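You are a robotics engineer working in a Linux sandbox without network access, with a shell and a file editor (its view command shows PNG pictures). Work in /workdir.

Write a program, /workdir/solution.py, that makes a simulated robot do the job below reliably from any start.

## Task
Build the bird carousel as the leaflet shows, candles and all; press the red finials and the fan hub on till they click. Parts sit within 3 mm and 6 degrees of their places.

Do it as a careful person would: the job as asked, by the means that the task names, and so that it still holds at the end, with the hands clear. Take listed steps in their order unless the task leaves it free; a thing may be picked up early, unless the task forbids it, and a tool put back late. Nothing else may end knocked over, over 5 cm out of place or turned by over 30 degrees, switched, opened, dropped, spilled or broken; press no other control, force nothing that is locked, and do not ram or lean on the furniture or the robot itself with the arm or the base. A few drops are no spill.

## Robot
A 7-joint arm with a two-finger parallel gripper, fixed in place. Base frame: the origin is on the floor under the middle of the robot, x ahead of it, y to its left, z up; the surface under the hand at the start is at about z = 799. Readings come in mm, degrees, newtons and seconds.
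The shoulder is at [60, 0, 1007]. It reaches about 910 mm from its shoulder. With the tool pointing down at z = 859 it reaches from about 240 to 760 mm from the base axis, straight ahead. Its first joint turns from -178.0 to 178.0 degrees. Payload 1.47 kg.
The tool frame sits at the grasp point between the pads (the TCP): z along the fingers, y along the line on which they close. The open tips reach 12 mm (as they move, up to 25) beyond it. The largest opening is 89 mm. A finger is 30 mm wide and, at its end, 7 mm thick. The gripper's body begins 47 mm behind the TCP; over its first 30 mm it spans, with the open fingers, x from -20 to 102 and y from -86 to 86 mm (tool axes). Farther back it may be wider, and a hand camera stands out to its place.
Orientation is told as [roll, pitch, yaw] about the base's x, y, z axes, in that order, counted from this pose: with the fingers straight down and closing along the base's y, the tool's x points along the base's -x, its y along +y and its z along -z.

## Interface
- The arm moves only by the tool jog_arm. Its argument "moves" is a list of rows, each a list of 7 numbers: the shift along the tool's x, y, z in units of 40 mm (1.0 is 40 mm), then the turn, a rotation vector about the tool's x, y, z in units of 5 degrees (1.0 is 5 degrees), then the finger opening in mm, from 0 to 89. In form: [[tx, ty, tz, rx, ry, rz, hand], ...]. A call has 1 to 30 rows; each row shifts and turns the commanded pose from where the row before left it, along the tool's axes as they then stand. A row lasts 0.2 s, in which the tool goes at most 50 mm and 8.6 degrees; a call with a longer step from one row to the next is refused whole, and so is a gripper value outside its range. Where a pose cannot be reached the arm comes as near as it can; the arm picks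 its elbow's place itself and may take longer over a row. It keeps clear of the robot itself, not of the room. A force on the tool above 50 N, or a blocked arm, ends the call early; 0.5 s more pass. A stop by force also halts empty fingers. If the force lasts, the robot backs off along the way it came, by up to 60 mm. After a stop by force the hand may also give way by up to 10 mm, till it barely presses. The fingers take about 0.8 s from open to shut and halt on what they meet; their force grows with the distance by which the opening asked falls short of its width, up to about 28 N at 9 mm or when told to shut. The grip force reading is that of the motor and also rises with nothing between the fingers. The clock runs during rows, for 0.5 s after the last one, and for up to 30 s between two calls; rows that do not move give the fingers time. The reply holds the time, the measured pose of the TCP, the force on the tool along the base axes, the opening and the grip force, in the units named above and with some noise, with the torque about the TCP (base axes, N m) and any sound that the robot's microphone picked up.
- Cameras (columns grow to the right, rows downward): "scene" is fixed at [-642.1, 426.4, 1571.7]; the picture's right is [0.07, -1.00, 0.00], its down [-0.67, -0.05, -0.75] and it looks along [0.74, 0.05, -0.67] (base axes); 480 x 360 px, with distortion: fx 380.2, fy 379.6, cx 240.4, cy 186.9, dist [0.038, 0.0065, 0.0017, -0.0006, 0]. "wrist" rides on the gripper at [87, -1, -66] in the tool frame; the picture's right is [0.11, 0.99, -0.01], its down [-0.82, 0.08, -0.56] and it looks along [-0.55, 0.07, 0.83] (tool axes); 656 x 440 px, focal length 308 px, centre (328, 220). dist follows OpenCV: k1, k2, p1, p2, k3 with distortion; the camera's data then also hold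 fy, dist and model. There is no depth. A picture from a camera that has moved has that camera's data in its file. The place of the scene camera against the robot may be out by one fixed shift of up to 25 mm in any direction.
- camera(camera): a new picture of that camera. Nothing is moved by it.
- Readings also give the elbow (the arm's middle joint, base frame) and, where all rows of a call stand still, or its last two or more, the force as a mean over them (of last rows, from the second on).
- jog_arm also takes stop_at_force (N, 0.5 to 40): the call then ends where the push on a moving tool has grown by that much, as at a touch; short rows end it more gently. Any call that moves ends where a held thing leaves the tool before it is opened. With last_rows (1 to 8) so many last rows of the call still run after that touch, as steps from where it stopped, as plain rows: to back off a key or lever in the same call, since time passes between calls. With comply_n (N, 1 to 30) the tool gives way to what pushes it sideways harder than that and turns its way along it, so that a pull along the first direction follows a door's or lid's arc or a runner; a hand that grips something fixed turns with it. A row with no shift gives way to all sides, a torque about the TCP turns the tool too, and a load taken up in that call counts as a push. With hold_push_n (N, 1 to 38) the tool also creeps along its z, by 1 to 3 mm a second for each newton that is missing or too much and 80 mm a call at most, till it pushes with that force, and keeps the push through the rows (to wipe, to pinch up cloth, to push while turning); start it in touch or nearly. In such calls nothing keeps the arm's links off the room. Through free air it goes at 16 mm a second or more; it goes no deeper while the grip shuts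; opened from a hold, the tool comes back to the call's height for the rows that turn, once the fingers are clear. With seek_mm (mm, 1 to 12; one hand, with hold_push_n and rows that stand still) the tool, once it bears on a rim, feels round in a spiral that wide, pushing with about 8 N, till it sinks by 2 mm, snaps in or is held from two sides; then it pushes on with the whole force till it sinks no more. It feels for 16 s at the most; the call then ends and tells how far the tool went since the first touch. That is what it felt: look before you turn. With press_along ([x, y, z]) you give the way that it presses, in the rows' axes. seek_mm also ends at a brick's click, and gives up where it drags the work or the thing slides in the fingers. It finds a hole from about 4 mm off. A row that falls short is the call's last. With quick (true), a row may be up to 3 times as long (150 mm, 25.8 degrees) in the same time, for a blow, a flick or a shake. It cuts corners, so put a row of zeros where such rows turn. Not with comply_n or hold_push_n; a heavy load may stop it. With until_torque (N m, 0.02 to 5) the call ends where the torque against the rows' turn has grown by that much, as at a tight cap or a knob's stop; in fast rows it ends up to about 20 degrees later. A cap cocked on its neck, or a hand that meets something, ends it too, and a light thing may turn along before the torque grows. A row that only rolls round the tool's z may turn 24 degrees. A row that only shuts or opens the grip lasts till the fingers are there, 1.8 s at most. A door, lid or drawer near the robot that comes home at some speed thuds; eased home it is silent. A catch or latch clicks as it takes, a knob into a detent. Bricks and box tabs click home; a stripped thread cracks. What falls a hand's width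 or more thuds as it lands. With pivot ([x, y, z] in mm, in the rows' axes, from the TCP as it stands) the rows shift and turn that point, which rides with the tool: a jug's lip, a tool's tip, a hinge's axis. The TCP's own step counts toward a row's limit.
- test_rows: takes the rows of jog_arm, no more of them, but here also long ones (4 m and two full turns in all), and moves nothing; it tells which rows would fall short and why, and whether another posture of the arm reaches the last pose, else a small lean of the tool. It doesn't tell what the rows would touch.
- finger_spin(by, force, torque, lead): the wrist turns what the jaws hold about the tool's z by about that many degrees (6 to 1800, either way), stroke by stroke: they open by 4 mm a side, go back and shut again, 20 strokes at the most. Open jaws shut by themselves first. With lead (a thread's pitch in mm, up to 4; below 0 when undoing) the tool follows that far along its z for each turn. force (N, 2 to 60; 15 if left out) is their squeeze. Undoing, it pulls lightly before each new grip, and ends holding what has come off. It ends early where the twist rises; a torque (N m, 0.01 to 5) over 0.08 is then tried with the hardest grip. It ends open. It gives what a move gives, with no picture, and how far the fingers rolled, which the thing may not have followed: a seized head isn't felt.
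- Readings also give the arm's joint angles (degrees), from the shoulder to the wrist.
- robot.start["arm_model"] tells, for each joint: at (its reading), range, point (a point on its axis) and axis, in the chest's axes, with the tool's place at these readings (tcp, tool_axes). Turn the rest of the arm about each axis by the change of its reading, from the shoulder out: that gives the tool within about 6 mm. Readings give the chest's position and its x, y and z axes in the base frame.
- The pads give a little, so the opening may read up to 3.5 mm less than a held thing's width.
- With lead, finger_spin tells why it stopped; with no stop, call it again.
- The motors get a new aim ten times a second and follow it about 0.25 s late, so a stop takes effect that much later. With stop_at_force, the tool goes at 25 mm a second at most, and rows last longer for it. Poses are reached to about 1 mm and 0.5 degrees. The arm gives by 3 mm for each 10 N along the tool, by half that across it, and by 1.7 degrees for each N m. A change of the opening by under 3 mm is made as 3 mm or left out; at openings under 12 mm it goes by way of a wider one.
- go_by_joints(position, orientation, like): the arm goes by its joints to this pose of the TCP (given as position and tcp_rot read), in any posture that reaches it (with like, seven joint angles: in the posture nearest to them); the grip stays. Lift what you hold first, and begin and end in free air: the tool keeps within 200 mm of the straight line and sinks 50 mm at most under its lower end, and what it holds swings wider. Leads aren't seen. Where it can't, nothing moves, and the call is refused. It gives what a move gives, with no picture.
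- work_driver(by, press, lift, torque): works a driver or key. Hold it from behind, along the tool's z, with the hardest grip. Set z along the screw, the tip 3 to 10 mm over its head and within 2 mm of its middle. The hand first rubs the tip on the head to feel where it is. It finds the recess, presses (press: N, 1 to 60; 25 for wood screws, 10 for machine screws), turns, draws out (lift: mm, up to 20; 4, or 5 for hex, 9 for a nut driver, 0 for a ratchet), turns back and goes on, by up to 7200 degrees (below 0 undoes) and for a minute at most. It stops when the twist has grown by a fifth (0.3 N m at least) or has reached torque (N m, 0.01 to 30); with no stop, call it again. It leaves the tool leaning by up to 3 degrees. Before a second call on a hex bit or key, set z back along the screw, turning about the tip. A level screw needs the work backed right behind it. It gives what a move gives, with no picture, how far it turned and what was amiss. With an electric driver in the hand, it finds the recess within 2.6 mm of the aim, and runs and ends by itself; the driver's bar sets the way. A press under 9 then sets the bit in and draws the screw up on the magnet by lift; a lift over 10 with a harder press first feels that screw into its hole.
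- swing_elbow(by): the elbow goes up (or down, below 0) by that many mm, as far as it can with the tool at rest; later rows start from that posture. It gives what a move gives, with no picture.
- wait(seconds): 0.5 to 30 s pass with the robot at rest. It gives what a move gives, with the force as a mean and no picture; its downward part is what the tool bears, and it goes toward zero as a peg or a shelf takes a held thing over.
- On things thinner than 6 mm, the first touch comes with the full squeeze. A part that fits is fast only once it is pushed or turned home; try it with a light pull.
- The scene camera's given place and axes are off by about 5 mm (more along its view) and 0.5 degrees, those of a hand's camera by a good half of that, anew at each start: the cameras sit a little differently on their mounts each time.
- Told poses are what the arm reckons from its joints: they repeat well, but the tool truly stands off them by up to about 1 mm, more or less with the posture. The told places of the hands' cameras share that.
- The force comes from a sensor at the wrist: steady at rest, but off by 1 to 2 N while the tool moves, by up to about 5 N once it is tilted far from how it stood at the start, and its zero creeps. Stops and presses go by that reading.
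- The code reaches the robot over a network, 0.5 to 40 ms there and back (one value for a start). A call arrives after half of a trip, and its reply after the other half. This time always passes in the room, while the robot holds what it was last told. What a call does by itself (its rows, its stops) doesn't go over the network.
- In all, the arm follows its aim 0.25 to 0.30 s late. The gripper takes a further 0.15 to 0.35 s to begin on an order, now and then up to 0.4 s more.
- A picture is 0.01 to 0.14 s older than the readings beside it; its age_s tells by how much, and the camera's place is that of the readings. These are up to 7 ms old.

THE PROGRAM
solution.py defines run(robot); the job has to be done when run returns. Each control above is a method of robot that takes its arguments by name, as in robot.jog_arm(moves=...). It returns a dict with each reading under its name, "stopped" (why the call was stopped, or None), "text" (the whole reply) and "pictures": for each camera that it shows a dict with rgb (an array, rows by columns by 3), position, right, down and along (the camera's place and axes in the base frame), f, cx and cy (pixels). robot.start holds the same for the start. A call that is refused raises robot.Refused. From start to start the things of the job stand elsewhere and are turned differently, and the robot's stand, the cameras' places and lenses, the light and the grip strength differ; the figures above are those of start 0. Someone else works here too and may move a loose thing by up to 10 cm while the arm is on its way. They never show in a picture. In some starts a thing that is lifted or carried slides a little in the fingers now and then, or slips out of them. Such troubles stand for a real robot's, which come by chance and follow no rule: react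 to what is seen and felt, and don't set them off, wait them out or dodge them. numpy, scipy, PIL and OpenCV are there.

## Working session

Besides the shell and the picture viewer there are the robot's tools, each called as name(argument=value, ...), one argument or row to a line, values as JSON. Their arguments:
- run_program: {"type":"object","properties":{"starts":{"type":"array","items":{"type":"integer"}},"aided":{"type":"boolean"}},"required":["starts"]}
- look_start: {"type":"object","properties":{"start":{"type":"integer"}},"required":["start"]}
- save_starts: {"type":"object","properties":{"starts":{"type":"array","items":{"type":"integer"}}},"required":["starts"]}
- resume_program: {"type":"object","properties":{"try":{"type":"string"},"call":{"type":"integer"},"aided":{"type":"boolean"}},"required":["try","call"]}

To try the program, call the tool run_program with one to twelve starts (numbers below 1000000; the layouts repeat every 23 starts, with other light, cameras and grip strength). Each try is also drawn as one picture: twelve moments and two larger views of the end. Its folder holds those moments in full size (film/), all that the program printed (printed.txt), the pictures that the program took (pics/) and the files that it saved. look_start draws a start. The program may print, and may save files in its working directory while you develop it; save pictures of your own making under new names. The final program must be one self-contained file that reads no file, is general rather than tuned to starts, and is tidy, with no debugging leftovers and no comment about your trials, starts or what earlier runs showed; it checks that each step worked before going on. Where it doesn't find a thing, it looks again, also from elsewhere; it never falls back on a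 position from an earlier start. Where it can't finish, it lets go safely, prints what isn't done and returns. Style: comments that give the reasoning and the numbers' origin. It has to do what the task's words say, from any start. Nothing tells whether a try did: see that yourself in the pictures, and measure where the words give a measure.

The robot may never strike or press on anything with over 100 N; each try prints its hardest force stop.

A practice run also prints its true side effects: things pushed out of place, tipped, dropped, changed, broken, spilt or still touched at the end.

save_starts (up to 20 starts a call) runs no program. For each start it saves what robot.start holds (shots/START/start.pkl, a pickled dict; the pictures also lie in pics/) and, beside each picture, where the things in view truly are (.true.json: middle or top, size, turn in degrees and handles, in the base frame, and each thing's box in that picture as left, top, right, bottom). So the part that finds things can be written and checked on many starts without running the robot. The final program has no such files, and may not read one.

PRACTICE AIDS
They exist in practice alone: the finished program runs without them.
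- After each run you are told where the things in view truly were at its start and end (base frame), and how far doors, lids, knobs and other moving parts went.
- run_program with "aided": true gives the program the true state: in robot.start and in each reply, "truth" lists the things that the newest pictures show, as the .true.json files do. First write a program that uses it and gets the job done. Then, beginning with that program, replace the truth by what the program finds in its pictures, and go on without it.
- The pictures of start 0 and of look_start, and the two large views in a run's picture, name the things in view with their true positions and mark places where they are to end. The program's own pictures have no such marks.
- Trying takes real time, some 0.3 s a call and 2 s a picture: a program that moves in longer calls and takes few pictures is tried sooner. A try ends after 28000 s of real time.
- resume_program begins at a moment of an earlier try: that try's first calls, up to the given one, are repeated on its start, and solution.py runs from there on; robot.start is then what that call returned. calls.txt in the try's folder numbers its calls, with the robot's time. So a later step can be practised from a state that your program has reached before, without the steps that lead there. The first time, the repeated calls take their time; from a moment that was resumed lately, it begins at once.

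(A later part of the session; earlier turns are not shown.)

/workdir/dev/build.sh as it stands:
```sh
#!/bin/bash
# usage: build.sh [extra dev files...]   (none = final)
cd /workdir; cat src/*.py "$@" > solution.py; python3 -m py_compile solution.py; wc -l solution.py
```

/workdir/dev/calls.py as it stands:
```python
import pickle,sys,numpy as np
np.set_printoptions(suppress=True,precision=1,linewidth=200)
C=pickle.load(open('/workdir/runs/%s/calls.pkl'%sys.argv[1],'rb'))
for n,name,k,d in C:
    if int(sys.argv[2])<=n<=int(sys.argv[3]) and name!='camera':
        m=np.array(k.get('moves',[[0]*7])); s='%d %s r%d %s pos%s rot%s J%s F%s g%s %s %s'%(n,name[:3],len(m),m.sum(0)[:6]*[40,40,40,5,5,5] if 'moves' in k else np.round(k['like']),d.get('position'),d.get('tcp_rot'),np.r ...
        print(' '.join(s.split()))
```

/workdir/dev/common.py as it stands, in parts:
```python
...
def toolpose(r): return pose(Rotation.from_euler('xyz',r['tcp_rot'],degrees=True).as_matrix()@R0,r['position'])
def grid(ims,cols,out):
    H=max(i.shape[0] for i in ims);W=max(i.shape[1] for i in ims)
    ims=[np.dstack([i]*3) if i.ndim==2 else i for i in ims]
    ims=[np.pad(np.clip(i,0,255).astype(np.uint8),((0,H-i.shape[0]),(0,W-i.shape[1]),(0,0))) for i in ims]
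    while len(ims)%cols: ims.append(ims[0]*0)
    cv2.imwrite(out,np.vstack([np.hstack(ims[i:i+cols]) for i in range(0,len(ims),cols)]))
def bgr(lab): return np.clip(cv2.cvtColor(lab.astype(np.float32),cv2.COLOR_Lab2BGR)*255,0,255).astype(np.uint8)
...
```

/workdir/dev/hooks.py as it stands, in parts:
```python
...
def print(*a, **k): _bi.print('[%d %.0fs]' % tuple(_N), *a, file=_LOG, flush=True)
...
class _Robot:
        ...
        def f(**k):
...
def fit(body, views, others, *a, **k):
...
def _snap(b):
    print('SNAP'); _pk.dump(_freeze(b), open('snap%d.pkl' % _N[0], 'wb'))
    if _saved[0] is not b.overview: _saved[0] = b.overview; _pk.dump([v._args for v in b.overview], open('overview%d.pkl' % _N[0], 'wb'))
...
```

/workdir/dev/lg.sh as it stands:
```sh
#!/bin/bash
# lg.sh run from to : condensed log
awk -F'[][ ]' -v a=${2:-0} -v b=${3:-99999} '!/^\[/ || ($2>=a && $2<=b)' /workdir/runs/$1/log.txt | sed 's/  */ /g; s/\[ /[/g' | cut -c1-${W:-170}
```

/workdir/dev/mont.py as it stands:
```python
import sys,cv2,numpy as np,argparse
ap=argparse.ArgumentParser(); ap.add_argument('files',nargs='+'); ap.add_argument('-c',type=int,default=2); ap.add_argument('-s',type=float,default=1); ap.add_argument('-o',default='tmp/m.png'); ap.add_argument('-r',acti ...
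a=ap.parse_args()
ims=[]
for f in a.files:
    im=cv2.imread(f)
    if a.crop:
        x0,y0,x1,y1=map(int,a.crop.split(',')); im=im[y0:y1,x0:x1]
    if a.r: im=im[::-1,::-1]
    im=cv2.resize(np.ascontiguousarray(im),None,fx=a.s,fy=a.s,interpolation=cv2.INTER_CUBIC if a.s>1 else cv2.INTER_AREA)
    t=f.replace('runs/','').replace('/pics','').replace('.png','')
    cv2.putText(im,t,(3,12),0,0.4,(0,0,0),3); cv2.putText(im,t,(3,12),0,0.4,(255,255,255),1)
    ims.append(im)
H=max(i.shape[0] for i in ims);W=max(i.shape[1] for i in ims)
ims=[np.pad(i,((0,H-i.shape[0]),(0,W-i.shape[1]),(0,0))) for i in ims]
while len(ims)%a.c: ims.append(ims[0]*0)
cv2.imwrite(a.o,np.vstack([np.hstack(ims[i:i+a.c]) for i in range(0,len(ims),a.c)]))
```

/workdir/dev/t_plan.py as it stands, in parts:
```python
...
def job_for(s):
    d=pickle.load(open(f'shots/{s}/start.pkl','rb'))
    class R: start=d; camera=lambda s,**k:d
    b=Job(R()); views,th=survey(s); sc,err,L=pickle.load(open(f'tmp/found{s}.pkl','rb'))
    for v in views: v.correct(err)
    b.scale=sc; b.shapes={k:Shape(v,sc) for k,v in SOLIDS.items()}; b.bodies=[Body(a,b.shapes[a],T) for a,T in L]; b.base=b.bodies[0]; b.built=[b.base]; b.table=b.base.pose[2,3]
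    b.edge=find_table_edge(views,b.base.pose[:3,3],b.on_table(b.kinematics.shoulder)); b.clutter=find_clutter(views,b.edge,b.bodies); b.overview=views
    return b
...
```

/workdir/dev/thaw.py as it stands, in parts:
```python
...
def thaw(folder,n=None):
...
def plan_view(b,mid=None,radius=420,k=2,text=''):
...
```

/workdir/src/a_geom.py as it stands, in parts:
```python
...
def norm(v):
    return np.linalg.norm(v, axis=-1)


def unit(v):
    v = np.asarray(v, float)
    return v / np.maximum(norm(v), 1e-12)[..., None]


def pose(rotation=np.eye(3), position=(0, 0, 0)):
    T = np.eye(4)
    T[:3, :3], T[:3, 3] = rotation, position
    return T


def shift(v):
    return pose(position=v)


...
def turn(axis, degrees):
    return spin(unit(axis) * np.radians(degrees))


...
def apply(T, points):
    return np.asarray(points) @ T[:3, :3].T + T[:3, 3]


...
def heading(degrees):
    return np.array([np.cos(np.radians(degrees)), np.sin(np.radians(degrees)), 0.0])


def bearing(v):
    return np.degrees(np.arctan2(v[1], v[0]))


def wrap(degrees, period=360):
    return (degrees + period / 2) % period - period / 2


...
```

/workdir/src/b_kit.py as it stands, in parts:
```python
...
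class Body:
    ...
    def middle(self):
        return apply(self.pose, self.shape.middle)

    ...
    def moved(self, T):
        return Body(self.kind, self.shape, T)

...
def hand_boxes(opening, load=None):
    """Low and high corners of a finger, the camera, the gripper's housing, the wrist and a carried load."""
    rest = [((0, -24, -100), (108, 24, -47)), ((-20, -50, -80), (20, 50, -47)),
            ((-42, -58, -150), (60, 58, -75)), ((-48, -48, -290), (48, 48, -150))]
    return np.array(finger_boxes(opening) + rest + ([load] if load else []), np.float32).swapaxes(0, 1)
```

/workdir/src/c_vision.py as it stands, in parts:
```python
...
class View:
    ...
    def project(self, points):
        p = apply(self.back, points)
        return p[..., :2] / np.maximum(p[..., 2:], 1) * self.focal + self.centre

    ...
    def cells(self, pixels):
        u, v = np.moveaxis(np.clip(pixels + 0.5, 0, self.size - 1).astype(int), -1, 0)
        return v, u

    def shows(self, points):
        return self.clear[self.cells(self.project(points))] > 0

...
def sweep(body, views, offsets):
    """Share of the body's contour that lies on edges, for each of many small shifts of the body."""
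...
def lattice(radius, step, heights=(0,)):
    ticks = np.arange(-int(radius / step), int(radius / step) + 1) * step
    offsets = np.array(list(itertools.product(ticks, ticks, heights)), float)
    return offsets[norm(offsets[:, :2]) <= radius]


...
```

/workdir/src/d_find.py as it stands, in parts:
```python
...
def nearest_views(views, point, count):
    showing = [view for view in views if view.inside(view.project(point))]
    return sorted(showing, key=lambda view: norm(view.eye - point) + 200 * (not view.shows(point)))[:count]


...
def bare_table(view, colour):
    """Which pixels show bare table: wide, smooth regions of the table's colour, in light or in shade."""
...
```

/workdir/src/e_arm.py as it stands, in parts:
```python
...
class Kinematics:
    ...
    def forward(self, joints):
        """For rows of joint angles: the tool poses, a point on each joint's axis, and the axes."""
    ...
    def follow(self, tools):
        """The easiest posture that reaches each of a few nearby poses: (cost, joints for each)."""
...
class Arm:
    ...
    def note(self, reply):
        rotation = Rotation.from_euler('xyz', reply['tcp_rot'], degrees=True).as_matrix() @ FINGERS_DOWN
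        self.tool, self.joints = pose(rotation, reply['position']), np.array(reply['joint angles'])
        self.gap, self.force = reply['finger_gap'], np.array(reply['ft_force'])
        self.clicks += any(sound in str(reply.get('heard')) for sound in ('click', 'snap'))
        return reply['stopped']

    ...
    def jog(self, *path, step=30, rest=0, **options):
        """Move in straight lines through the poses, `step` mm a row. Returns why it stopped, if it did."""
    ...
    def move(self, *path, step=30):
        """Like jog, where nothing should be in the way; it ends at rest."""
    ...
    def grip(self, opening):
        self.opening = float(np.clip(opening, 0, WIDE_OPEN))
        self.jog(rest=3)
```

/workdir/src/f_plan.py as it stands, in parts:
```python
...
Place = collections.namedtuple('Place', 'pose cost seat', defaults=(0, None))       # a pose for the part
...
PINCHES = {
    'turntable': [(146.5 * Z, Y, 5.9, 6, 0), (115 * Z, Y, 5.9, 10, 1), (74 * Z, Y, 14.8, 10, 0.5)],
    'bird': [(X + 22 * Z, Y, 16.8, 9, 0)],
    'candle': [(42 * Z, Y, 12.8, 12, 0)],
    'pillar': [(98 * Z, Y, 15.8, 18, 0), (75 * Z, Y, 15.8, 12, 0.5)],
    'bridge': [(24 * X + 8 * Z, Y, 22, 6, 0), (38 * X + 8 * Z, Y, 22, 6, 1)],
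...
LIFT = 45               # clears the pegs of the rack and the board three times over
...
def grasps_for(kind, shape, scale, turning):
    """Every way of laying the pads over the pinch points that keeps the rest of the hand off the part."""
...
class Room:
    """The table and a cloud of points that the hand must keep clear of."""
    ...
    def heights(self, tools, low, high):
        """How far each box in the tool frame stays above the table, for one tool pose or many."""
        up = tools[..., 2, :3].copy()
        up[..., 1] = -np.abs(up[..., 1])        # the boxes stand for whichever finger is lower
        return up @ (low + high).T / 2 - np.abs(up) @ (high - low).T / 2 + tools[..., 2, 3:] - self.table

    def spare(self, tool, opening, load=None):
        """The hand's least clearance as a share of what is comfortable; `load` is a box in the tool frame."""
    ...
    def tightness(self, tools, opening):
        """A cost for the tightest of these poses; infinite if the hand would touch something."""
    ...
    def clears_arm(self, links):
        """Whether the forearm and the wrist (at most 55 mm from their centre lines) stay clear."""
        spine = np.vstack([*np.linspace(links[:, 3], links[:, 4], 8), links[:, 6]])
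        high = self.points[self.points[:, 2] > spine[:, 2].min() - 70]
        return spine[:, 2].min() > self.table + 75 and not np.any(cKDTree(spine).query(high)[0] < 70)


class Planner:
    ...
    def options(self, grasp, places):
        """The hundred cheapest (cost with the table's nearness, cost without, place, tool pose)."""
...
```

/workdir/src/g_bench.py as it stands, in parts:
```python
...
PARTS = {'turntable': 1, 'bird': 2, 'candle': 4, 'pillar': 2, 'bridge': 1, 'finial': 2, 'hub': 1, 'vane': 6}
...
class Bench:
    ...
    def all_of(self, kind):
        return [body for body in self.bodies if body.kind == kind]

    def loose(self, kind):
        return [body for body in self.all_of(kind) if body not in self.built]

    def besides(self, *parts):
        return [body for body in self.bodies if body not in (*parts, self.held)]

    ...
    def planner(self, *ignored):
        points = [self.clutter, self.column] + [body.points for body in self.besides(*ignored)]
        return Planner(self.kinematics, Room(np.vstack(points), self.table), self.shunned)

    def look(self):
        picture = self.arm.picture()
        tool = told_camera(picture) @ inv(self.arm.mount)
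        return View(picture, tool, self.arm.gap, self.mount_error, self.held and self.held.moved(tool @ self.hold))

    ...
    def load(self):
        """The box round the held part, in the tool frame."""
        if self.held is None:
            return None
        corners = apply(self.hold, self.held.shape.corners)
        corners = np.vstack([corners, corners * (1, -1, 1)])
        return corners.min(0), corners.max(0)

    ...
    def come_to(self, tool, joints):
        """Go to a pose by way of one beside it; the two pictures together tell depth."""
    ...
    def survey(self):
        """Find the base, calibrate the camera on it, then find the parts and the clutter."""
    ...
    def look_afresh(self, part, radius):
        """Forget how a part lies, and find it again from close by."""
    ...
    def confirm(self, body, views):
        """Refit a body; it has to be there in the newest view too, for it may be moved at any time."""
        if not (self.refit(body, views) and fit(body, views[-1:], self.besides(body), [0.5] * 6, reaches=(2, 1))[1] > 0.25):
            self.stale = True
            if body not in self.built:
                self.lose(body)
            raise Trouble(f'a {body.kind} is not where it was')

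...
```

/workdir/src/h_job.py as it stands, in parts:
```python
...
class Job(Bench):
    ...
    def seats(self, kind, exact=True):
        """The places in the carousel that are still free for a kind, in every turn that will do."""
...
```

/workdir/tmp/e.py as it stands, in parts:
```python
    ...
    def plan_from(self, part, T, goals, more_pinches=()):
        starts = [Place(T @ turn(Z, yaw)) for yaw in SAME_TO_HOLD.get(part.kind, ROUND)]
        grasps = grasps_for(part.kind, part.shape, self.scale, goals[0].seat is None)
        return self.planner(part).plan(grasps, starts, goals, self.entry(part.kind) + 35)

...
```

```bash
cd /workdir && grep -n "def free_spot\|def plan_from\|def grasps_for\|lower finger" src/*.py; pgrep -fa t_plan; cat > dev/t_why.py <<'E'
exec(open('/workdir/dev/t_plan.py').read().split("if __name__")[0])
ims=[]
for s in map(int,sys.argv[1:]):
    b=job_for(s)
    for k in PARTS:
        if k=='vane': break
        for p in b.all_of(k):
            par,seat=b.seats(k)[0].seat; p.pose=par.pose@seat; b.built.append(p)
    for p in b.all_of('vane'):
        if p.pose[2,2]>.99: continue
        P=b.planner(p); G=grasps_for('vane',p.shape,b.scale,False); out={}
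        for g in G:
            o=P.options(g,[Place(p.pose)])
            if not o: continue
            T=o[0][3]; key='y' if g.width<11*b.scale else 'z'; way=[T@shift(-k*Z) for k in (0,15,35,65)]+[shift(k*Z)@T for k in (20,45)]
            why=sorted({x.kind[:4] for x in b.besides(p) if norm(x.middle-p.middle)<330 and Room(x.points,b.table).tightness(way,g.width+5)==np.inf}|({'clut'} if Room(b.clutter,b.table).tightness(way,g.width+5)==np.inf else set())|({'col'} if Room(b.column,b.table).tightness(way,g.width+5)==np.inf else set()))
            if not why:
                st,j=b.kinematics.follow([T,way[3],way[5]]); why=['IK'] if j is None else ['arm'] if not P.room.clears_arm(b.kinematics.forward(j)[1]) else ['OK']
            for w in why if len(why)==1 else ['multi']: out[key+w]=out.get(key+w,0)+1
        print(s,'roll %.0f'%np.degrees(np.arctan2(p.pose[2,1],p.pose[2,2])),p.middle.round(),'r%.0f'%norm((p.middle-b.kinematics.shoulder)[:2]),'lean dir %.0f'%wrap(bearing(p.pose[:3,2])-bearing(p.middle-b.kinematics.shoulder)),dict(sorted(out.items())),flush=True)
    ims.append(plan_view(b,np.array([260,380,0.]),300,2,str(s)))
grid(ims,3,'tmp/m.png')
E
timeout 560 python3 dev/t_why.py 0 3 4 8 11 15
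```

```text
src/f_plan.py:41:def grasps_for(kind, shape, scale, turning):
src/f_plan.py:117:        costs += 3 * tools[:, 2, 1] ** 2 * (places[0].seat is None)     # a loose part may tip on the lower finger
src/h_job.py:42:    def free_spot(self, part):
src/h_job.py:74:    def plan_from(self, part, T, goals):
0 roll -25 [ 78. 363. 814.] r363 lean dir 8 {'yOK': 69, 'yboar': 23, 'ymulti': 1, 'yvane': 2}
0 roll -37 [223. 432. 805.] r462 lean dir 67 {'yboar': 3, 'ymulti': 21, 'yvane': 42}Traceback (most recent call last):
  File "/workdir/dev/t_why.py", line 21, in <module>
    ims.append(plan_view(b,np.array([260,380,0.]),300,2,str(s)))
               ^^^^^^^^^
NameError: name 'plan_view' is not defined
```

View /workdir/tmp/m.png

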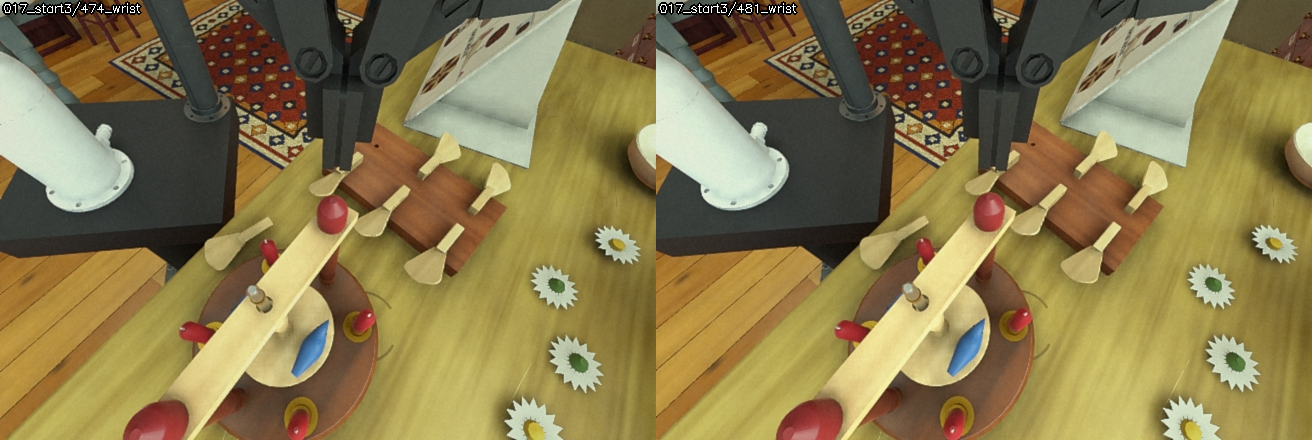

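```bash
cd /workdir && sed -i "1s#dev/common.py#dev/thaw.py#" dev/t_plan.py && timeout 560 python3 dev/t_why.py 0 3 4 8 11 15
```

```text
0 roll -25 [ 78. 363. 814.] r363 lean dir 8 {'yOK': 69, 'yboar': 23, 'ymulti': 1, 'yvane': 2}
0 roll -37 [223. 432. 805.] r462 lean dir 67 {'yboar': 3, 'ymulti': 21, 'yvane': 42}
3 roll -35 [229. 264. 814.] r313 lean dir -47 {'ymulti': 95}
4 roll -26 [ 23. 423. 826.] r425 lean dir -23 {'yOK': 23, 'yboar': 1, 'yclut': 93, 'ymulti': 5}
4 roll -35 [335. 475. 816.] r549 lean dir 140 {'ymulti': 101}
4 roll -36 [131. 593. 816.] r597 lean dir 6 {'yclut': 93, 'ymulti': 10}
4 roll 170 [257. 589. 821.] r621 lean dir -37 {}
8 roll -37 [138. 327. 815.] r336 lean dir 112 {'yIK': 25, 'yOK': 29, 'yarm': 6, 'ycol': 12, 'ymulti': 2}
8 roll -34 [ 85. 421. 815.] r422 lean dir -58 {'yboar': 36, 'ymulti': 48}
8 roll -34 [232. 511. 815.] r539 lean dir -173 {'yIK': 4, 'yclut': 3, 'ymulti': 77}
8 roll -56 [  0. 521. 817.] r525 lean dir -90 {'zmulti': 12}
11 roll -23 [168. 648. 807.] r656 lean dir -97 {'yboar': 72, 'ymulti': 29}
11 roll -36 [474. 473. 798.] r629 lean dir -14 {'yclut': 70, 'ymulti': 4}
11 roll -38 [ 56. 520. 798.] r520 lean dir 86 {'yOK': 43, 'yclut': 3, 'ymulti': 6}
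15 roll 16 [145. 468. 818.] r476 lean dir -125 {'yOK': 82, 'yarm': 3, 'yboar': 34, 'ybrid': 1, 'yhub': 3, 'ymulti': 31}
15 roll -34 [281. 602. 807.] r641 lean dir -110 {'yIK': 10, 'yOK': 27, 'yclut': 11, 'ymulti': 16}
15 roll 13 [175. 667. 818.] r676 lean dir 54 {'yIK': 36, 'yboar': 3, 'yclut': 93, 'ymulti': 23}
```

View /workdir/tmp/m.png

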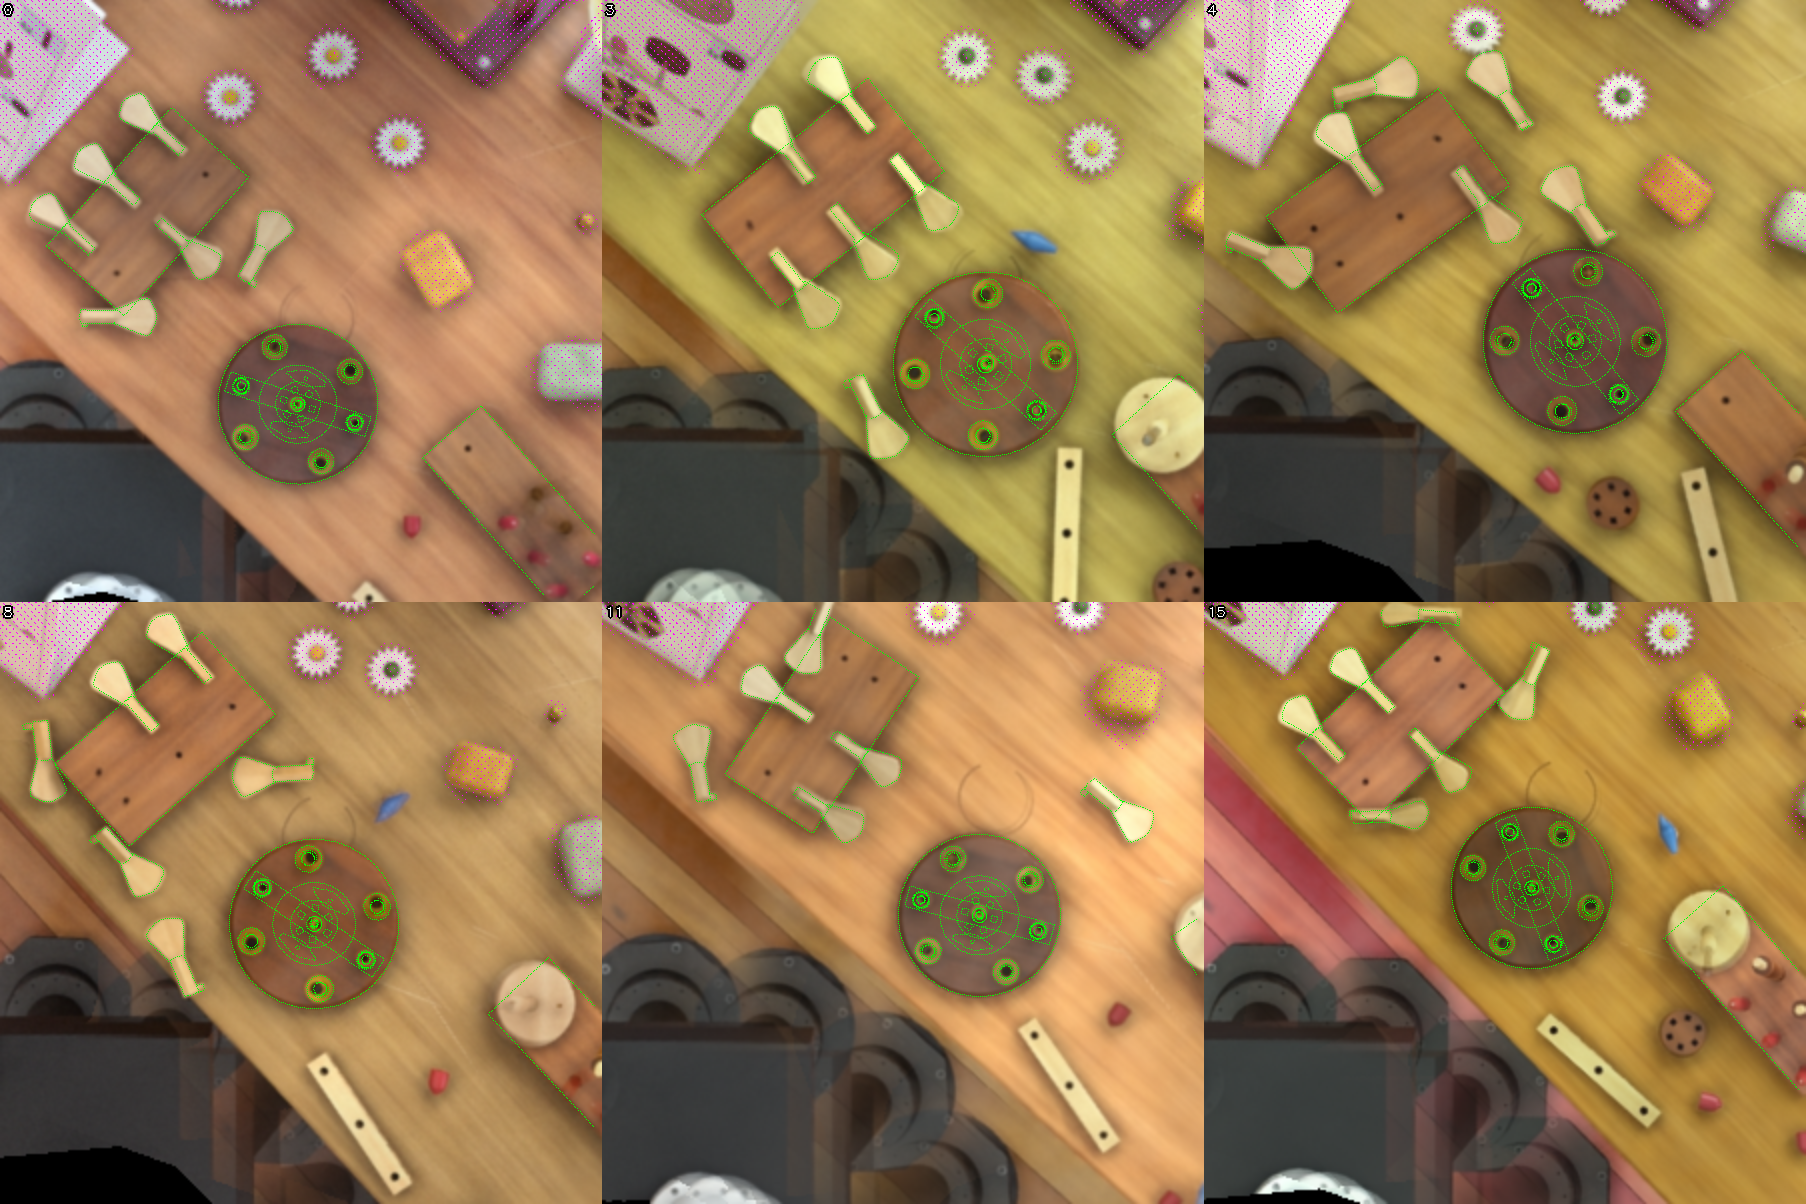

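```bash
cd /workdir
cat > dev/x_diag.py <<'E'
def run(robot):
    r=_Robot(robot); b=Job(r); arm=b.arm
    try:
        b.survey(); _snap(b)
        for part,th in zip([p for p in b.loose('vane') if 0.72<p.pose[2,2]<0.86],(35,20,48)):
            part=b.look_afresh(part,30)
            w=9.7*heading(th)[0]+12.3*heading(th)[1]
            PINCHES['vane']=[(np.array([15.5,0,6.15]),apply(turn(X,th),Y),w,9,0)]; grasps_for.cache_clear()
            plan=b.plan_from(part,part.pose,[Place(part.pose,0,1)])
            if not plan: continue
            v=plan.take; arm.opening=v.opening; on=inv(part.pose)@v.stops[0]
            b.confirm(part,b.come_to(v.stops[1],v.joints[1])); tool=part.pose@on
            print('stop',arm.jog(tool,step=5,stop_at_force=6))
            arm.grip(0); print('X theta',th,'w %.1f flat %.1f'%(w*b.scale,9.7*b.scale),'gap',arm.gap,arm.force)
            hold=inv(arm.tool)@part.pose
            arm.move(shift(LIFT*Z)@arm.aim,step=8)
            for t in (0.5,5,10,20):
                arm.note(r.wait(seconds=t)); view=b.look(); p=part.moved(view.tool@hold); ax=p.pose@shift((15,0,6.15))
                a=max(range(-60,61,2),key=lambda a:sweep(p.moved(ax@turn(X,a)@inv(ax)@p.pose),[view],lattice(4,1)[:,[0,2,1]]@view.tool[:3,:3].T).max())
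                print('X t',t,'gap',arm.gap,'roll',a)
                fit(p,[view],[],(2,2,2,20,5,1),ax,start=ax@turn(X,a)@inv(ax)@p.pose)
            arm.jog(tool,step=3,stop_at_force=2); arm.grip(v.opening); arm.move(v.stops[1],step=10)
            b.look_afresh(part,40)
    except Exception: print(_tb.format_exc())
    _pk.dump(r.calls,open('calls.pkl','wb')); _pk.dump(_IMS,open('ims.pkl','wb'))
E
dev/build.sh dev/hooks.py dev/x_diag.py
```

```text
1952 solution.py
```

run_program(
  starts=[8,19,4],
  aided=true,
)

```text
start 8: the program ran to its end; ended at 266 s after 164 calls; force stops 0; side effects: none; picture: runs/021_start8/film.png
truly, at the start (base frame, mm): carousel turntable middle [494.0, 278.0, 889.0], turned 86.0 degrees; little blue bird middle [714.0, 113.0, 828.0], turned -156.0 degrees; little blue bird middle [349.0, 477.0, 828.0], turned -144.0 degrees; turned pillar middle [569.0, 233.0, 877.0], turned -30.0 degrees; turned pillar middle [601.0, 198.0, 877.0], turned 140.0 degrees; bridge bar middle [318.0, 158.0, 815.0], turned -56.0 degrees; fan vane middle [1.0, 521.0, 818.0], turned -84.0 degrees; fan vane middle [88.0, 585.0, 830.0], turned 132.0 degrees; fan vane middle [141.0, 632.0, 830.0], turned 132.0 degrees; fan vane middle [85.0, 421.0, 815.0], turned -46.0 degrees; fan vane middle [233.0, 510.0, 815.0], turned -176.0 degrees; fan vane middle [138.0, 326.0, 815.0], turned 113.0 degrees; little red candle middle [534.0, 200.0, 842.0], turned 69.0 degrees; little red candle middle [567.0, 166.0, 842.0], turned -100.0 degrees; little red candle middle [599.0, 131.0, 842.0], turned 92.0 degrees; little red candle middle [634.0, 163.0, 842.0], turned 97.0 degrees
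truly, at the end (base frame, mm): carousel turntable middle [494.0, 278.0, 889.0], turned 86.0 degrees; little blue bird middle [714.0, 113.0, 828.0], turned -156.0 degrees; little blue bird middle [349.0, 477.0, 828.0], turned -144.0 degrees; turned pillar middle [569.0, 233.0, 877.0], turned -30.0 degrees; turned pillar middle [601.0, 198.0, 877.0], turned 140.0 degrees; bridge bar middle [318.0, 158.0, 815.0], turned -56.0 degrees; fan vane middle [1.0, 521.0, 818.0], turned -84.0 degrees; fan vane middle [88.0, 585.0, 830.0], turned 132.0 degrees; fan vane middle [141.0, 632.0, 830.0], turned 132.0 degrees; fan vane middle [85.0, 421.0, 815.0], turned -46.0 degrees; fan vane middle [233.0, 509.0, 815.0], turned -177.0 degrees; fan vane middle [135.0, 325.0, 815.0], turned 112.0 degrees; little red candle middle [534.0, 200.0, 842.0], turned 69.0 degrees; little red candle middle [567.0, 166.0, 842.0], turned -100.0 degrees; little red candle middle [599.0, 131.0, 842.0], turned 92.0 degrees; little red candle middle [634.0, 163.0, 842.0], turned 97.0 degrees

start 19: the program ran to its end; ended at 348 s after 196 calls; force stops 0; side effects: none; picture: runs/021_start19/film.png
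truly, at the start (base frame, mm): carousel turntable middle [474.0, 241.0, 870.0], turned 114.0 degrees; little blue bird middle [720.0, 124.0, 813.0], turned 174.0 degrees; little blue bird middle [508.0, 351.0, 813.0], turned -104.0 degrees; turned pillar middle [543.0, 197.0, 859.0], turned -154.0 degrees; turned pillar middle [573.0, 164.0, 859.0], turned -60.0 degrees; bridge bar middle [478.0, 67.0, 801.0], turned -41.0 degrees; fan vane middle [183.0, 307.0, 801.0], turned 104.0 degrees; fan vane middle [143.0, 541.0, 815.0], turned 148.0 degrees; fan vane middle [178.0, 598.0, 815.0], turned 148.0 degrees; fan vane middle [101.0, 406.0, 801.0], turned 116.0 degrees; fan vane middle [233.0, 486.0, 815.0], turned -32.0 degrees; fan vane middle [394.0, 445.0, 801.0], turned -67.0 degrees; little red candle middle [510.0, 167.0, 826.0], turned -100.0 degrees; little red candle middle [540.0, 134.0, 826.0], turned 82.0 degrees; little red candle middle [570.0, 101.0, 826.0], turned -20.0 degrees; little red candle middle [603.0, 131.0, 826.0], turned 59.0 degrees
truly, at the end (base frame, mm): carousel turntable middle [474.0, 241.0, 870.0], turned 114.0 degrees; little blue bird middle [720.0, 124.0, 813.0], turned 174.0 degrees; little blue bird middle [508.0, 351.0, 813.0], turned -104.0 degrees; turned pillar middle [543.0, 197.0, 859.0], turned -154.0 degrees; turned pillar middle [573.0, 164.0, 859.0], turned -60.0 degrees; bridge bar middle [478.0, 67.0, 801.0], turned -41.0 degrees; fan vane middle [183.0, 306.0, 801.0], turned 104.0 degrees; fan vane middle [143.0, 541.0, 815.0], turned 148.0 degrees; fan vane middle [178.0, 598.0, 815.0], turned 148.0 degrees; fan vane middle [99.0, 405.0, 801.0], turned 113.0 degrees; fan vane middle [233.0, 486.0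, 815.0], turned -32.0 degrees; fan vane middle [394.0, 446.0, 801.0], turned -67.0 degrees; red finial middle [624.0, 215.0, 804.0], turned -141.0 degrees; fan hub middle [702.0, 332.0, 804.0], turned -5.0 degrees; carousel base middle [321.0, 278.0, 810.0], turned -96.0 degrees; vane board middle [188.0, 513.0, 804.0], turned -32.0 degrees

start 4: the program ran to its end; ended at 190 s after 118 calls; force stops 0; side effects: none; picture: runs/021_start4/film.png
truly, at the start (base frame, mm): carousel turntable middle [742.0, 261.0, 890.0], turned -107.0 degrees; little blue bird middle [668.0, 39.0, 830.0], turned 119.0 degrees; little blue bird middle [588.0, 318.0, 830.0], turned 80.0 degrees; turned pillar middle [562.0, 233.0, 882.0], turned -73.0 degrees; turned pillar middle [597.0, 195.0, 882.0], turned 122.0 degrees; bridge bar middle [469.0, 131.0, 815.0], turned -76.0 degrees; fan vane middle [22.0, 423.0, 825.0], turned -22.0 degrees; fan vane middle [105.0, 530.0, 832.0], turned 127.0 degrees; fan vane middle [129.0, 594.0, 816.0], turned 15.0 degrees; fan vane middle [255.0, 591.0, 821.0], turned 125.0 degrees; fan vane middle [334.0, 477.0, 816.0], turned 126.0 degrees; fan vane middle [240.0, 479.0, 832.0], turned -53.0 degrees; little red candle middle [524.0, 198.0, 844.0], turned 122.0 degrees; little red candle middle [559.0, 160.0, 844.0], turned -94.0 degrees; little red candle middle [594.0, 122.0, 844.0], turned -72.0 degrees; little red candle middle [632.0, 157.0, 844.0], turned -90.0 degrees
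truly, at the end (base frame, mm): carousel turntable middle [742.0, 261.0, 890.0], turned -107.0 degrees; little blue bird middle [668.0, 39.0, 830.0], turned 119.0 degrees; bridge bar middle [469.0, 131.0, 815.0], turned -76.0 degrees; fan vane middle [22.0, 423.0, 825.0], turned -22.0 degrees; fan vane middle [105.0, 530.0, 832.0], turned 127.0 degrees; fan vane middle [129.0, 594.0, 816.0], turned 15.0 degrees; fan vane middle [255.0, 591.0, 821.0], turned 125.0 degrees; fan vane middle [334.0, 476.0, 816.0], turned 123.0 degrees; fan vane middle [240.0, 479.0, 832.0], turned -53.0 degrees; little red candle middle [524.0, 198.0, 844.0], turned 122.0 degrees; little red candle middle [559.0, 160.0, 844.0], turned -94.0 degrees; little red candle middle [594.0, 122.0, 844.0], turned -72.0 degrees; red finial middle [577.0, 8.0, 819.0], turned -122.0 degrees; red finial middle [305.0, 200.0, 819.0], turned 133.0 degrees; fan hub middle [369.0, 179.0, 819.0], turned -25.0 degrees; vane board middle [142.0, 481.0, 819.0], turned -53.0 degrees
```

```bash
cd /workdir && for s in 8 19 4; do echo == $s; W=130 dev/lg.sh 021_start$s | grep "X \|stop \|PLAN\|Trace\|Error\|TROUBLE\| run vane" | awk '/X t /{printf "%s/%s ",$7,$9; next} / run vane/{if(++n%4==0)print $5,$6,$7,$8,$9,$10,$11,$12,$13,$14; next} {print}'; done; python3 - <<'E'
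exec(open('/workdir/dev/common.py').read())
I=[]
for s in (8,19,4):
    L=[x for x in pickle.load(open(f'runs/021_start{s}/ims.pkl','rb'))]
    ns=[int(l[1:].split()[0]) for l in open(f'runs/021_start{s}/log.txt') if 'X t 20' in l]
    I+=[cv2.imdecode(j,1) for n,k,j in L if n in ns]
grid(I,6,'tmp/m.png')
E
```

```text
== 8
[74 99s] PLAN 0.0s seat grasp [15.29 -11.01 21.79] z[0. 0.57 -0.82] yaw 180.0 w 14.8 costs 0.4 0.1 0.1 lean 12 12 open 18 [79. -9.
[81 114s] stop None
[82 116s] X theta 35 w 14.8 flat 9.6 gap 15.3 [0.1 0.3 0.5]
9.9/34 9.9/34 9.9/34 9.9/34 m 0.27 d [-2.33 -2.24 -0.43] r [-12.82 31.26 -6.05]
[119 185s] PLAN none 0.1s
[131 197s] PLAN 0.1s seat grasp [16.12 -14.93 19.51] z[0.26 0.72 -0.65] yaw 168.7 w 15.4 costs 0.7 0.5 0.3 lean 14 14 open 10 [71.
[138 208s] stop None
[139 209s] X theta 48 w 15.4 flat 9.6 gap 16.5 [-0.4 -0.2 -0.1]
16.5/-2 16.5/-2 16.5/-2 16.5/-2 m 0.74 d [-0.87 -0.74 -0.92] r [0.83 0.39 0.75]
== 19
[74 99s] PLAN 0.1s seat grasp [10.04 -11.24 21.78] z[0.5 0.5 -0.71] yaw 161.7 w 14.0 costs 0.7 0.2 0.2 lean 18 18 open 18 [82. -7.
[81 114s] stop None
[82 116s] X theta 35 w 14.0 flat 9.0 gap 10.4 [-0.6 -0.7 4.7]
10.4/28 10.4/30 10.4/30 10.4/30 m 0.60 d [-2.27 0.54 2. ] r [-13.57 28.09
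[119 188s] PLAN 0.0s seat grasp [8.71 -7.31 25.81] z[0.26 0.33 -0.91] yaw 174.8 w 12.4 costs 1.6 0.3 0.1 lean 16 16 open 18 [53. 4
[126 201s] stop stopped in row 9: the force on the tool changed by as much as was asked; the commanded pose now lies on the row's 
[127 202s] X theta 20 w 12.4 flat 9.0 gap 0.0 [0.4 -0.5 0. ]
0.0/28 0.0/40 0.0/28 0.0/40 m 0.13 d [3.3 0.51 0.16] r [14.34 -35.75 -6.99]
[164 276s] PLAN 0.0s seat grasp [14.49 -17.08 21.11] z[0.26 0.72 -0.65] yaw 168.7 w 14.6 costs 1.9 0.2 0.1 lean 14 14 open 18 [60.
[171 290s] stop None
[172 291s] X theta 48 w 14.6 flat 9.0 gap 15.1 [0. -0.1 0.2]
15.1/2 15.1/2 15.1/2 15.1/2 m 0.76 d [-0.47 -0.5 -0.52] r [-0.51 0.43 -0.08]
== 4
[76 106s] PLAN 0.2s seat grasp [13.8 -9.75 20.55] z[0.5 0.5 -0.71] yaw -18.3 w 16.2 costs 0.4 0.4 0.4 lean 19 19 open 10 [53. 20. 
[84 119s] stop None
[85 121s] X theta 35 w 16.2 flat 10.4 gap 12.1 [-1.3 -0.7 7.9]
12.1/-26 12.1/-26 12.1/-26 11.7/-26 m 0.40 d [2.73 2.77 1.66] r [12.93 -15.66 4.46]
[118 190s] PLAN none 0.1s
```

View /workdir/tmp/m.png

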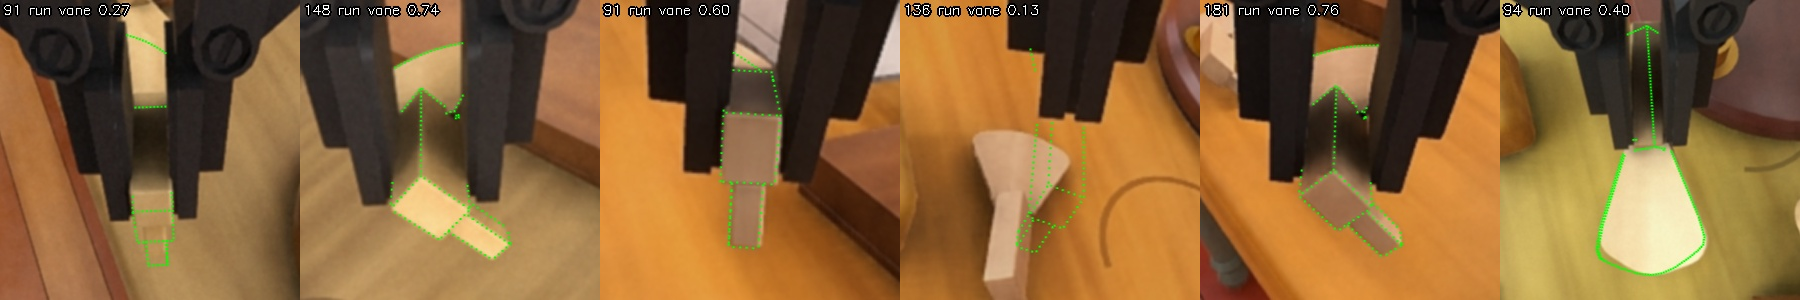

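```bash
cd /workdir && python3 dev/calls.py 021_start19 120 127 | cut -c1-220; cat > tmp/t3.py <<'E'
exec(open('/workdir/dev/thaw.py').read())
C={n:d for n,name,k,d in pickle.load(open('runs/021_start19/calls.pkl','rb'))}
b=thaw('021_start19'); T=toolpose(C[126]); print(C[124]['torque'],C[126]['torque'],b.table)
print([(t['name'][-5:],t['centre']) for t in C[126]['truth'] if 'vane' in t['name']])
lo,hi=hand_boxes(30); print(b.planner().room.heights(T,lo,hi))
for x in b.bodies:
    s=Room(x.points,-1e3).spare(T,30)
    if s<3: print(x.kind,x.middle,s)
print('clutter',Room(b.clutter,-1e3).spare(T,30),'col',Room(b.column,-1e3).spare(T,30))
L=b.kinematics.forward(np.array([C[126]['joint angles']]))[1]; print(L.round(), cKDTree(b.clutter).query(L[0])[0])
E
python3 tmp/t3.py; grep -n " camera" runs/021_start19/calls.txt | awk -F: '{print NR,$2}' | grep " 12[35] "; ls runs/021_start19/pics/*wrist.png | wc -l
```

```text
120 go_ r1 [ 55. 27. 0. 84. 5. 84. -63.] pos[352.2, 451.9, 935.3] rot[-15.3, -2.9, -62.8] J[ 53. 27. 3. 84. 4. 84. -62.] F[0.2, -0.4, 0.0] g32.5
121 jog r1 [ 0. 0. 0. -0. 0. 0.] pos[352.3, 451.9, 935.2] rot[-15.3, -2.9, -62.9] J[ 53. 27. 3. 84. 4. 84. -62.] F[0.1, -0.4, 0.1] g29.3
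122 jog r2 [ 0.5 -0.2 0.4 0. 0.1 -0. ] pos[351.5, 453.1, 934.1] rot[-15.3, -2.9, -62.9] J[ 53. 27. 3. 84. 4. 84. -62.] F[0.2, -0.5, 0.2] g29.3
124 jog r4 [ 0. 70. 25. 0. 0. -0.] pos[406.7, 478.0, 891.5] rot[-15.4, -3.0, -62.9] J[ 51. 41. 2. 69. 3. 85. -64.] F[0.2, -0.5, 0.2] g29.3
126 jog r14 [ 0.5 -0.7 65.3 -0.6 -0.4 0.1] pos[400.5, 474.0, 864.3] rot[-15.0, -2.8, -62.9] J[ 51. 40. 3. 75. 2. 80. -64.] F[-0.5, -1.1, 1.6] g29.3 stopped in row 9: the force on the tool changed by as much a
127 jog r3 [-0. 0. 0. -0. 0. 0.] pos[400.4, 473.8, 864.0] rot[-15.0, -2.8, -62.9] J[ 51. 40. 3. 75. 2. 80. -64.] F[0.4, -0.5, 0.0] g0.0
[0.09, 0.03, -0.01] [0.11, 0.05, -0.02] 795.2002363620842
[(' vane', [183.0, 307.0, 801.0]), (' vane', [143.0, 541.0, 815.0]), (' vane', [178.0, 598.0, 815.0]), (' vane', [99.0, 405.0, 801.0]), (' vane', [233.0, 486.0, 815.0]), (' vane', [394.0, 445.0, 801.0])]
[ 38.7   49.38  71.02  83.54 102.96 100.54 123.53 199.06]
clutter 2.97595458984375 col 79.77050500571536
[[[  60.   -0. 1007.]
  [  60.   -0. 1007.]
  [ 180.  147. 1231.]
  [ 203.  180. 1197.]
  [ 408.  455. 1122.]
  [ 408.  455. 1122.]
  [ 432.  498. 1009.]]] [499.48 499.48 480.65 443.74 223.24 223.24 169.45]
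36 123 196.7 s camera
37 125 198.1 s camera
57
```

```bash
cd /workdir && cat > dev/pic.sh <<'E'
#!/bin/bash
# pic.sh run call... : montage of the wrist pictures taken at those (log) call numbers
cd /workdir; r=$1; shift
python3 dev/mont.py $(python3 - $r "$@" <<'P'
import pickle,sys,glob
C=[c[0] for c in pickle.load(open('runs/%s/calls.pkl'%sys.argv[1],'rb')) if c[1]=='camera']
F=sorted(glob.glob('runs/%s/pics/*wrist.png'%sys.argv[1]),key=lambda f:int(f.split('/')[-1].split('_')[0]))[-len(C):]
print(*[F[min(range(len(C)),key=lambda i:abs(C[i]-int(n)))] for n in sys.argv[2:]])
P
) -c ${C:-2} -r -s ${S:-1}
E
chmod +x dev/pic.sh; dev/pic.sh 021_start19 125 130
```

```text
(no output)
```

View /workdir/tmp/m.png

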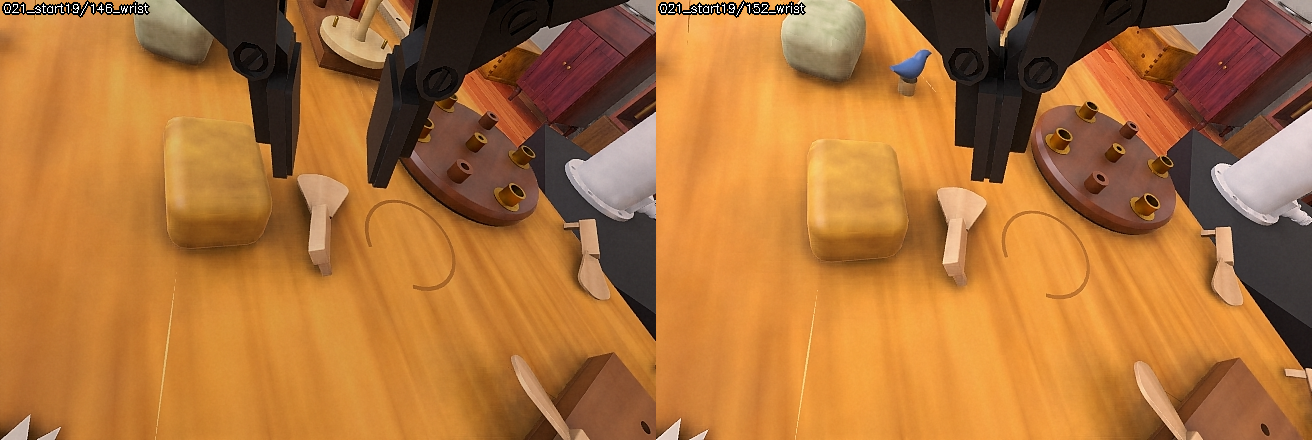

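```bash
cd /workdir && cat > dev/mkjobs.py <<'E'
exec(open('/workdir/dev/t_plan.py').read().split("if __name__")[0])
I=[]
for s in range(23):
    b=job_for(s); d=unit((b.base.middle-b.kinematics.shoulder)*(1,1,0))
    I.append(plan_view(b,b.base.middle+b.edge[:3,0]*190-b.edge[:3,1]*10,150,1.5,str(s)))
I.append(plan_view(thaw('021_start19'),np.array([470,420,0]),150,1.5,'021_19'))
grid(I,8,'tmp/m.png')
E
python3 dev/mkjobs.py
```

```text
(no output)
```

View /workdir/tmp/m.png

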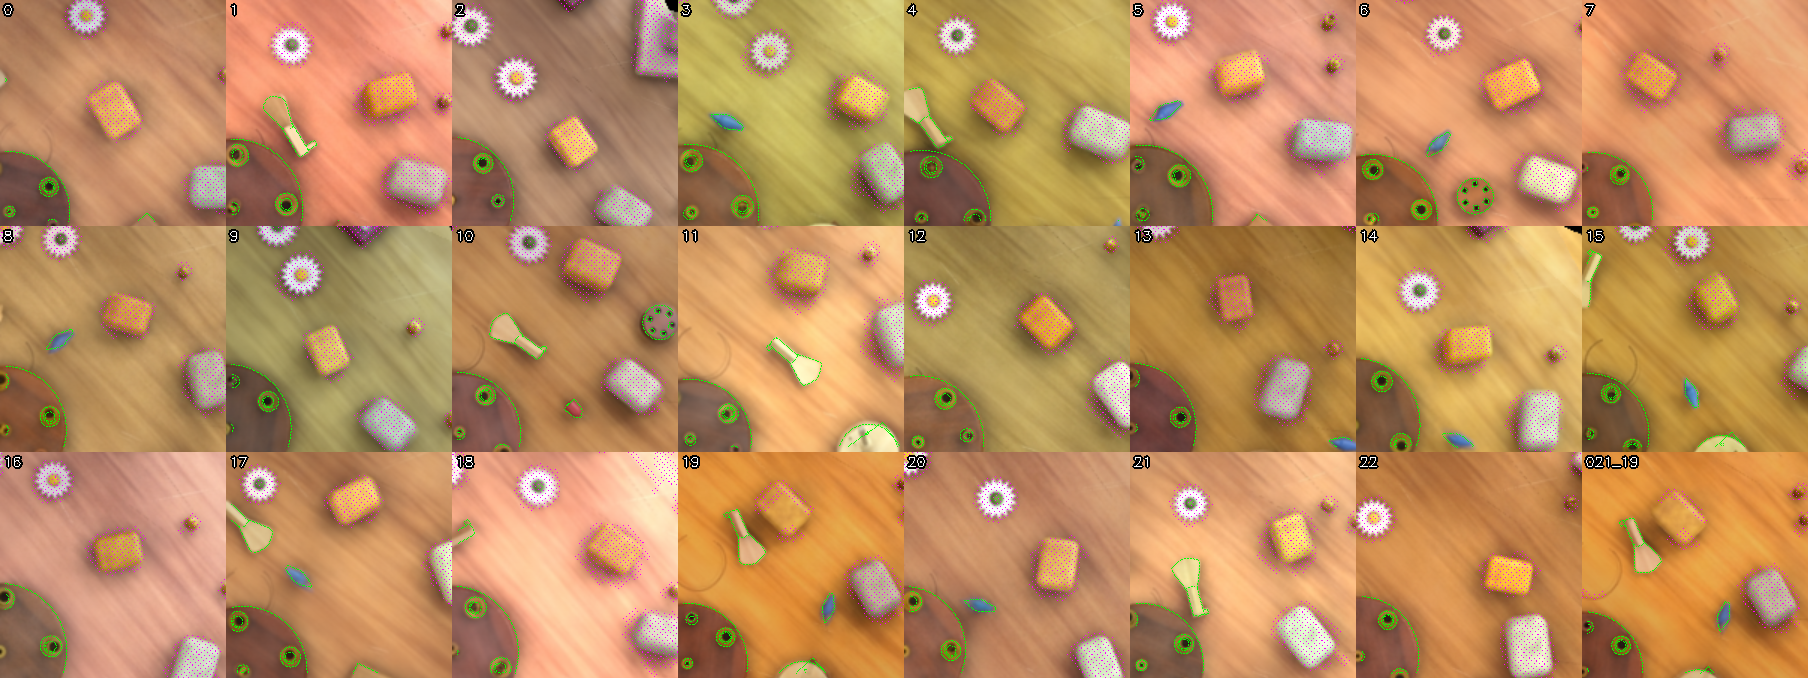

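```bash
cd /workdir && cat > tmp/t3.py <<'E'
exec(open('/workdir/dev/thaw.py').read())
b=thaw('021_start19'); c=np.array([441,480,b.table+20]); I=[]
ground=b.base.middle*(1,1,0)+lattice(300,10)+b.table*Z+b.edge[:3,0]*200
colour=np.median(np.vstack([v.lab[v.cells(v.project(ground))][v.shows(ground)] for v in b.overview]),0)
V=nearest_views(b.overview,c,5)
for k in (0,1):
  for v in V:
    u,w=v.project(c).astype(int); im=bgr(v.lab)
    if k: im[bare_table(v,colour)]=(0,160,0)
    im=cv2.copyMakeBorder(im,80,80,80,80,0)[w:w+160,u:u+160]; I.append(cv2.resize(im,None,fx=1.6,fy=1.6))
grid(I,5,'tmp/m.png')
p=b.clutter[norm((b.clutter-c)[:,:2])<45]; print(np.unique((p[:,2]-b.table).round(),return_counts=True))
E
python3 tmp/t3.py
```

```text
(array([ 5., 10., 15., 20., 25., 30., 35., 40.]), array([74, 42, 38, 34, 28, 27, 20,  4]))
```

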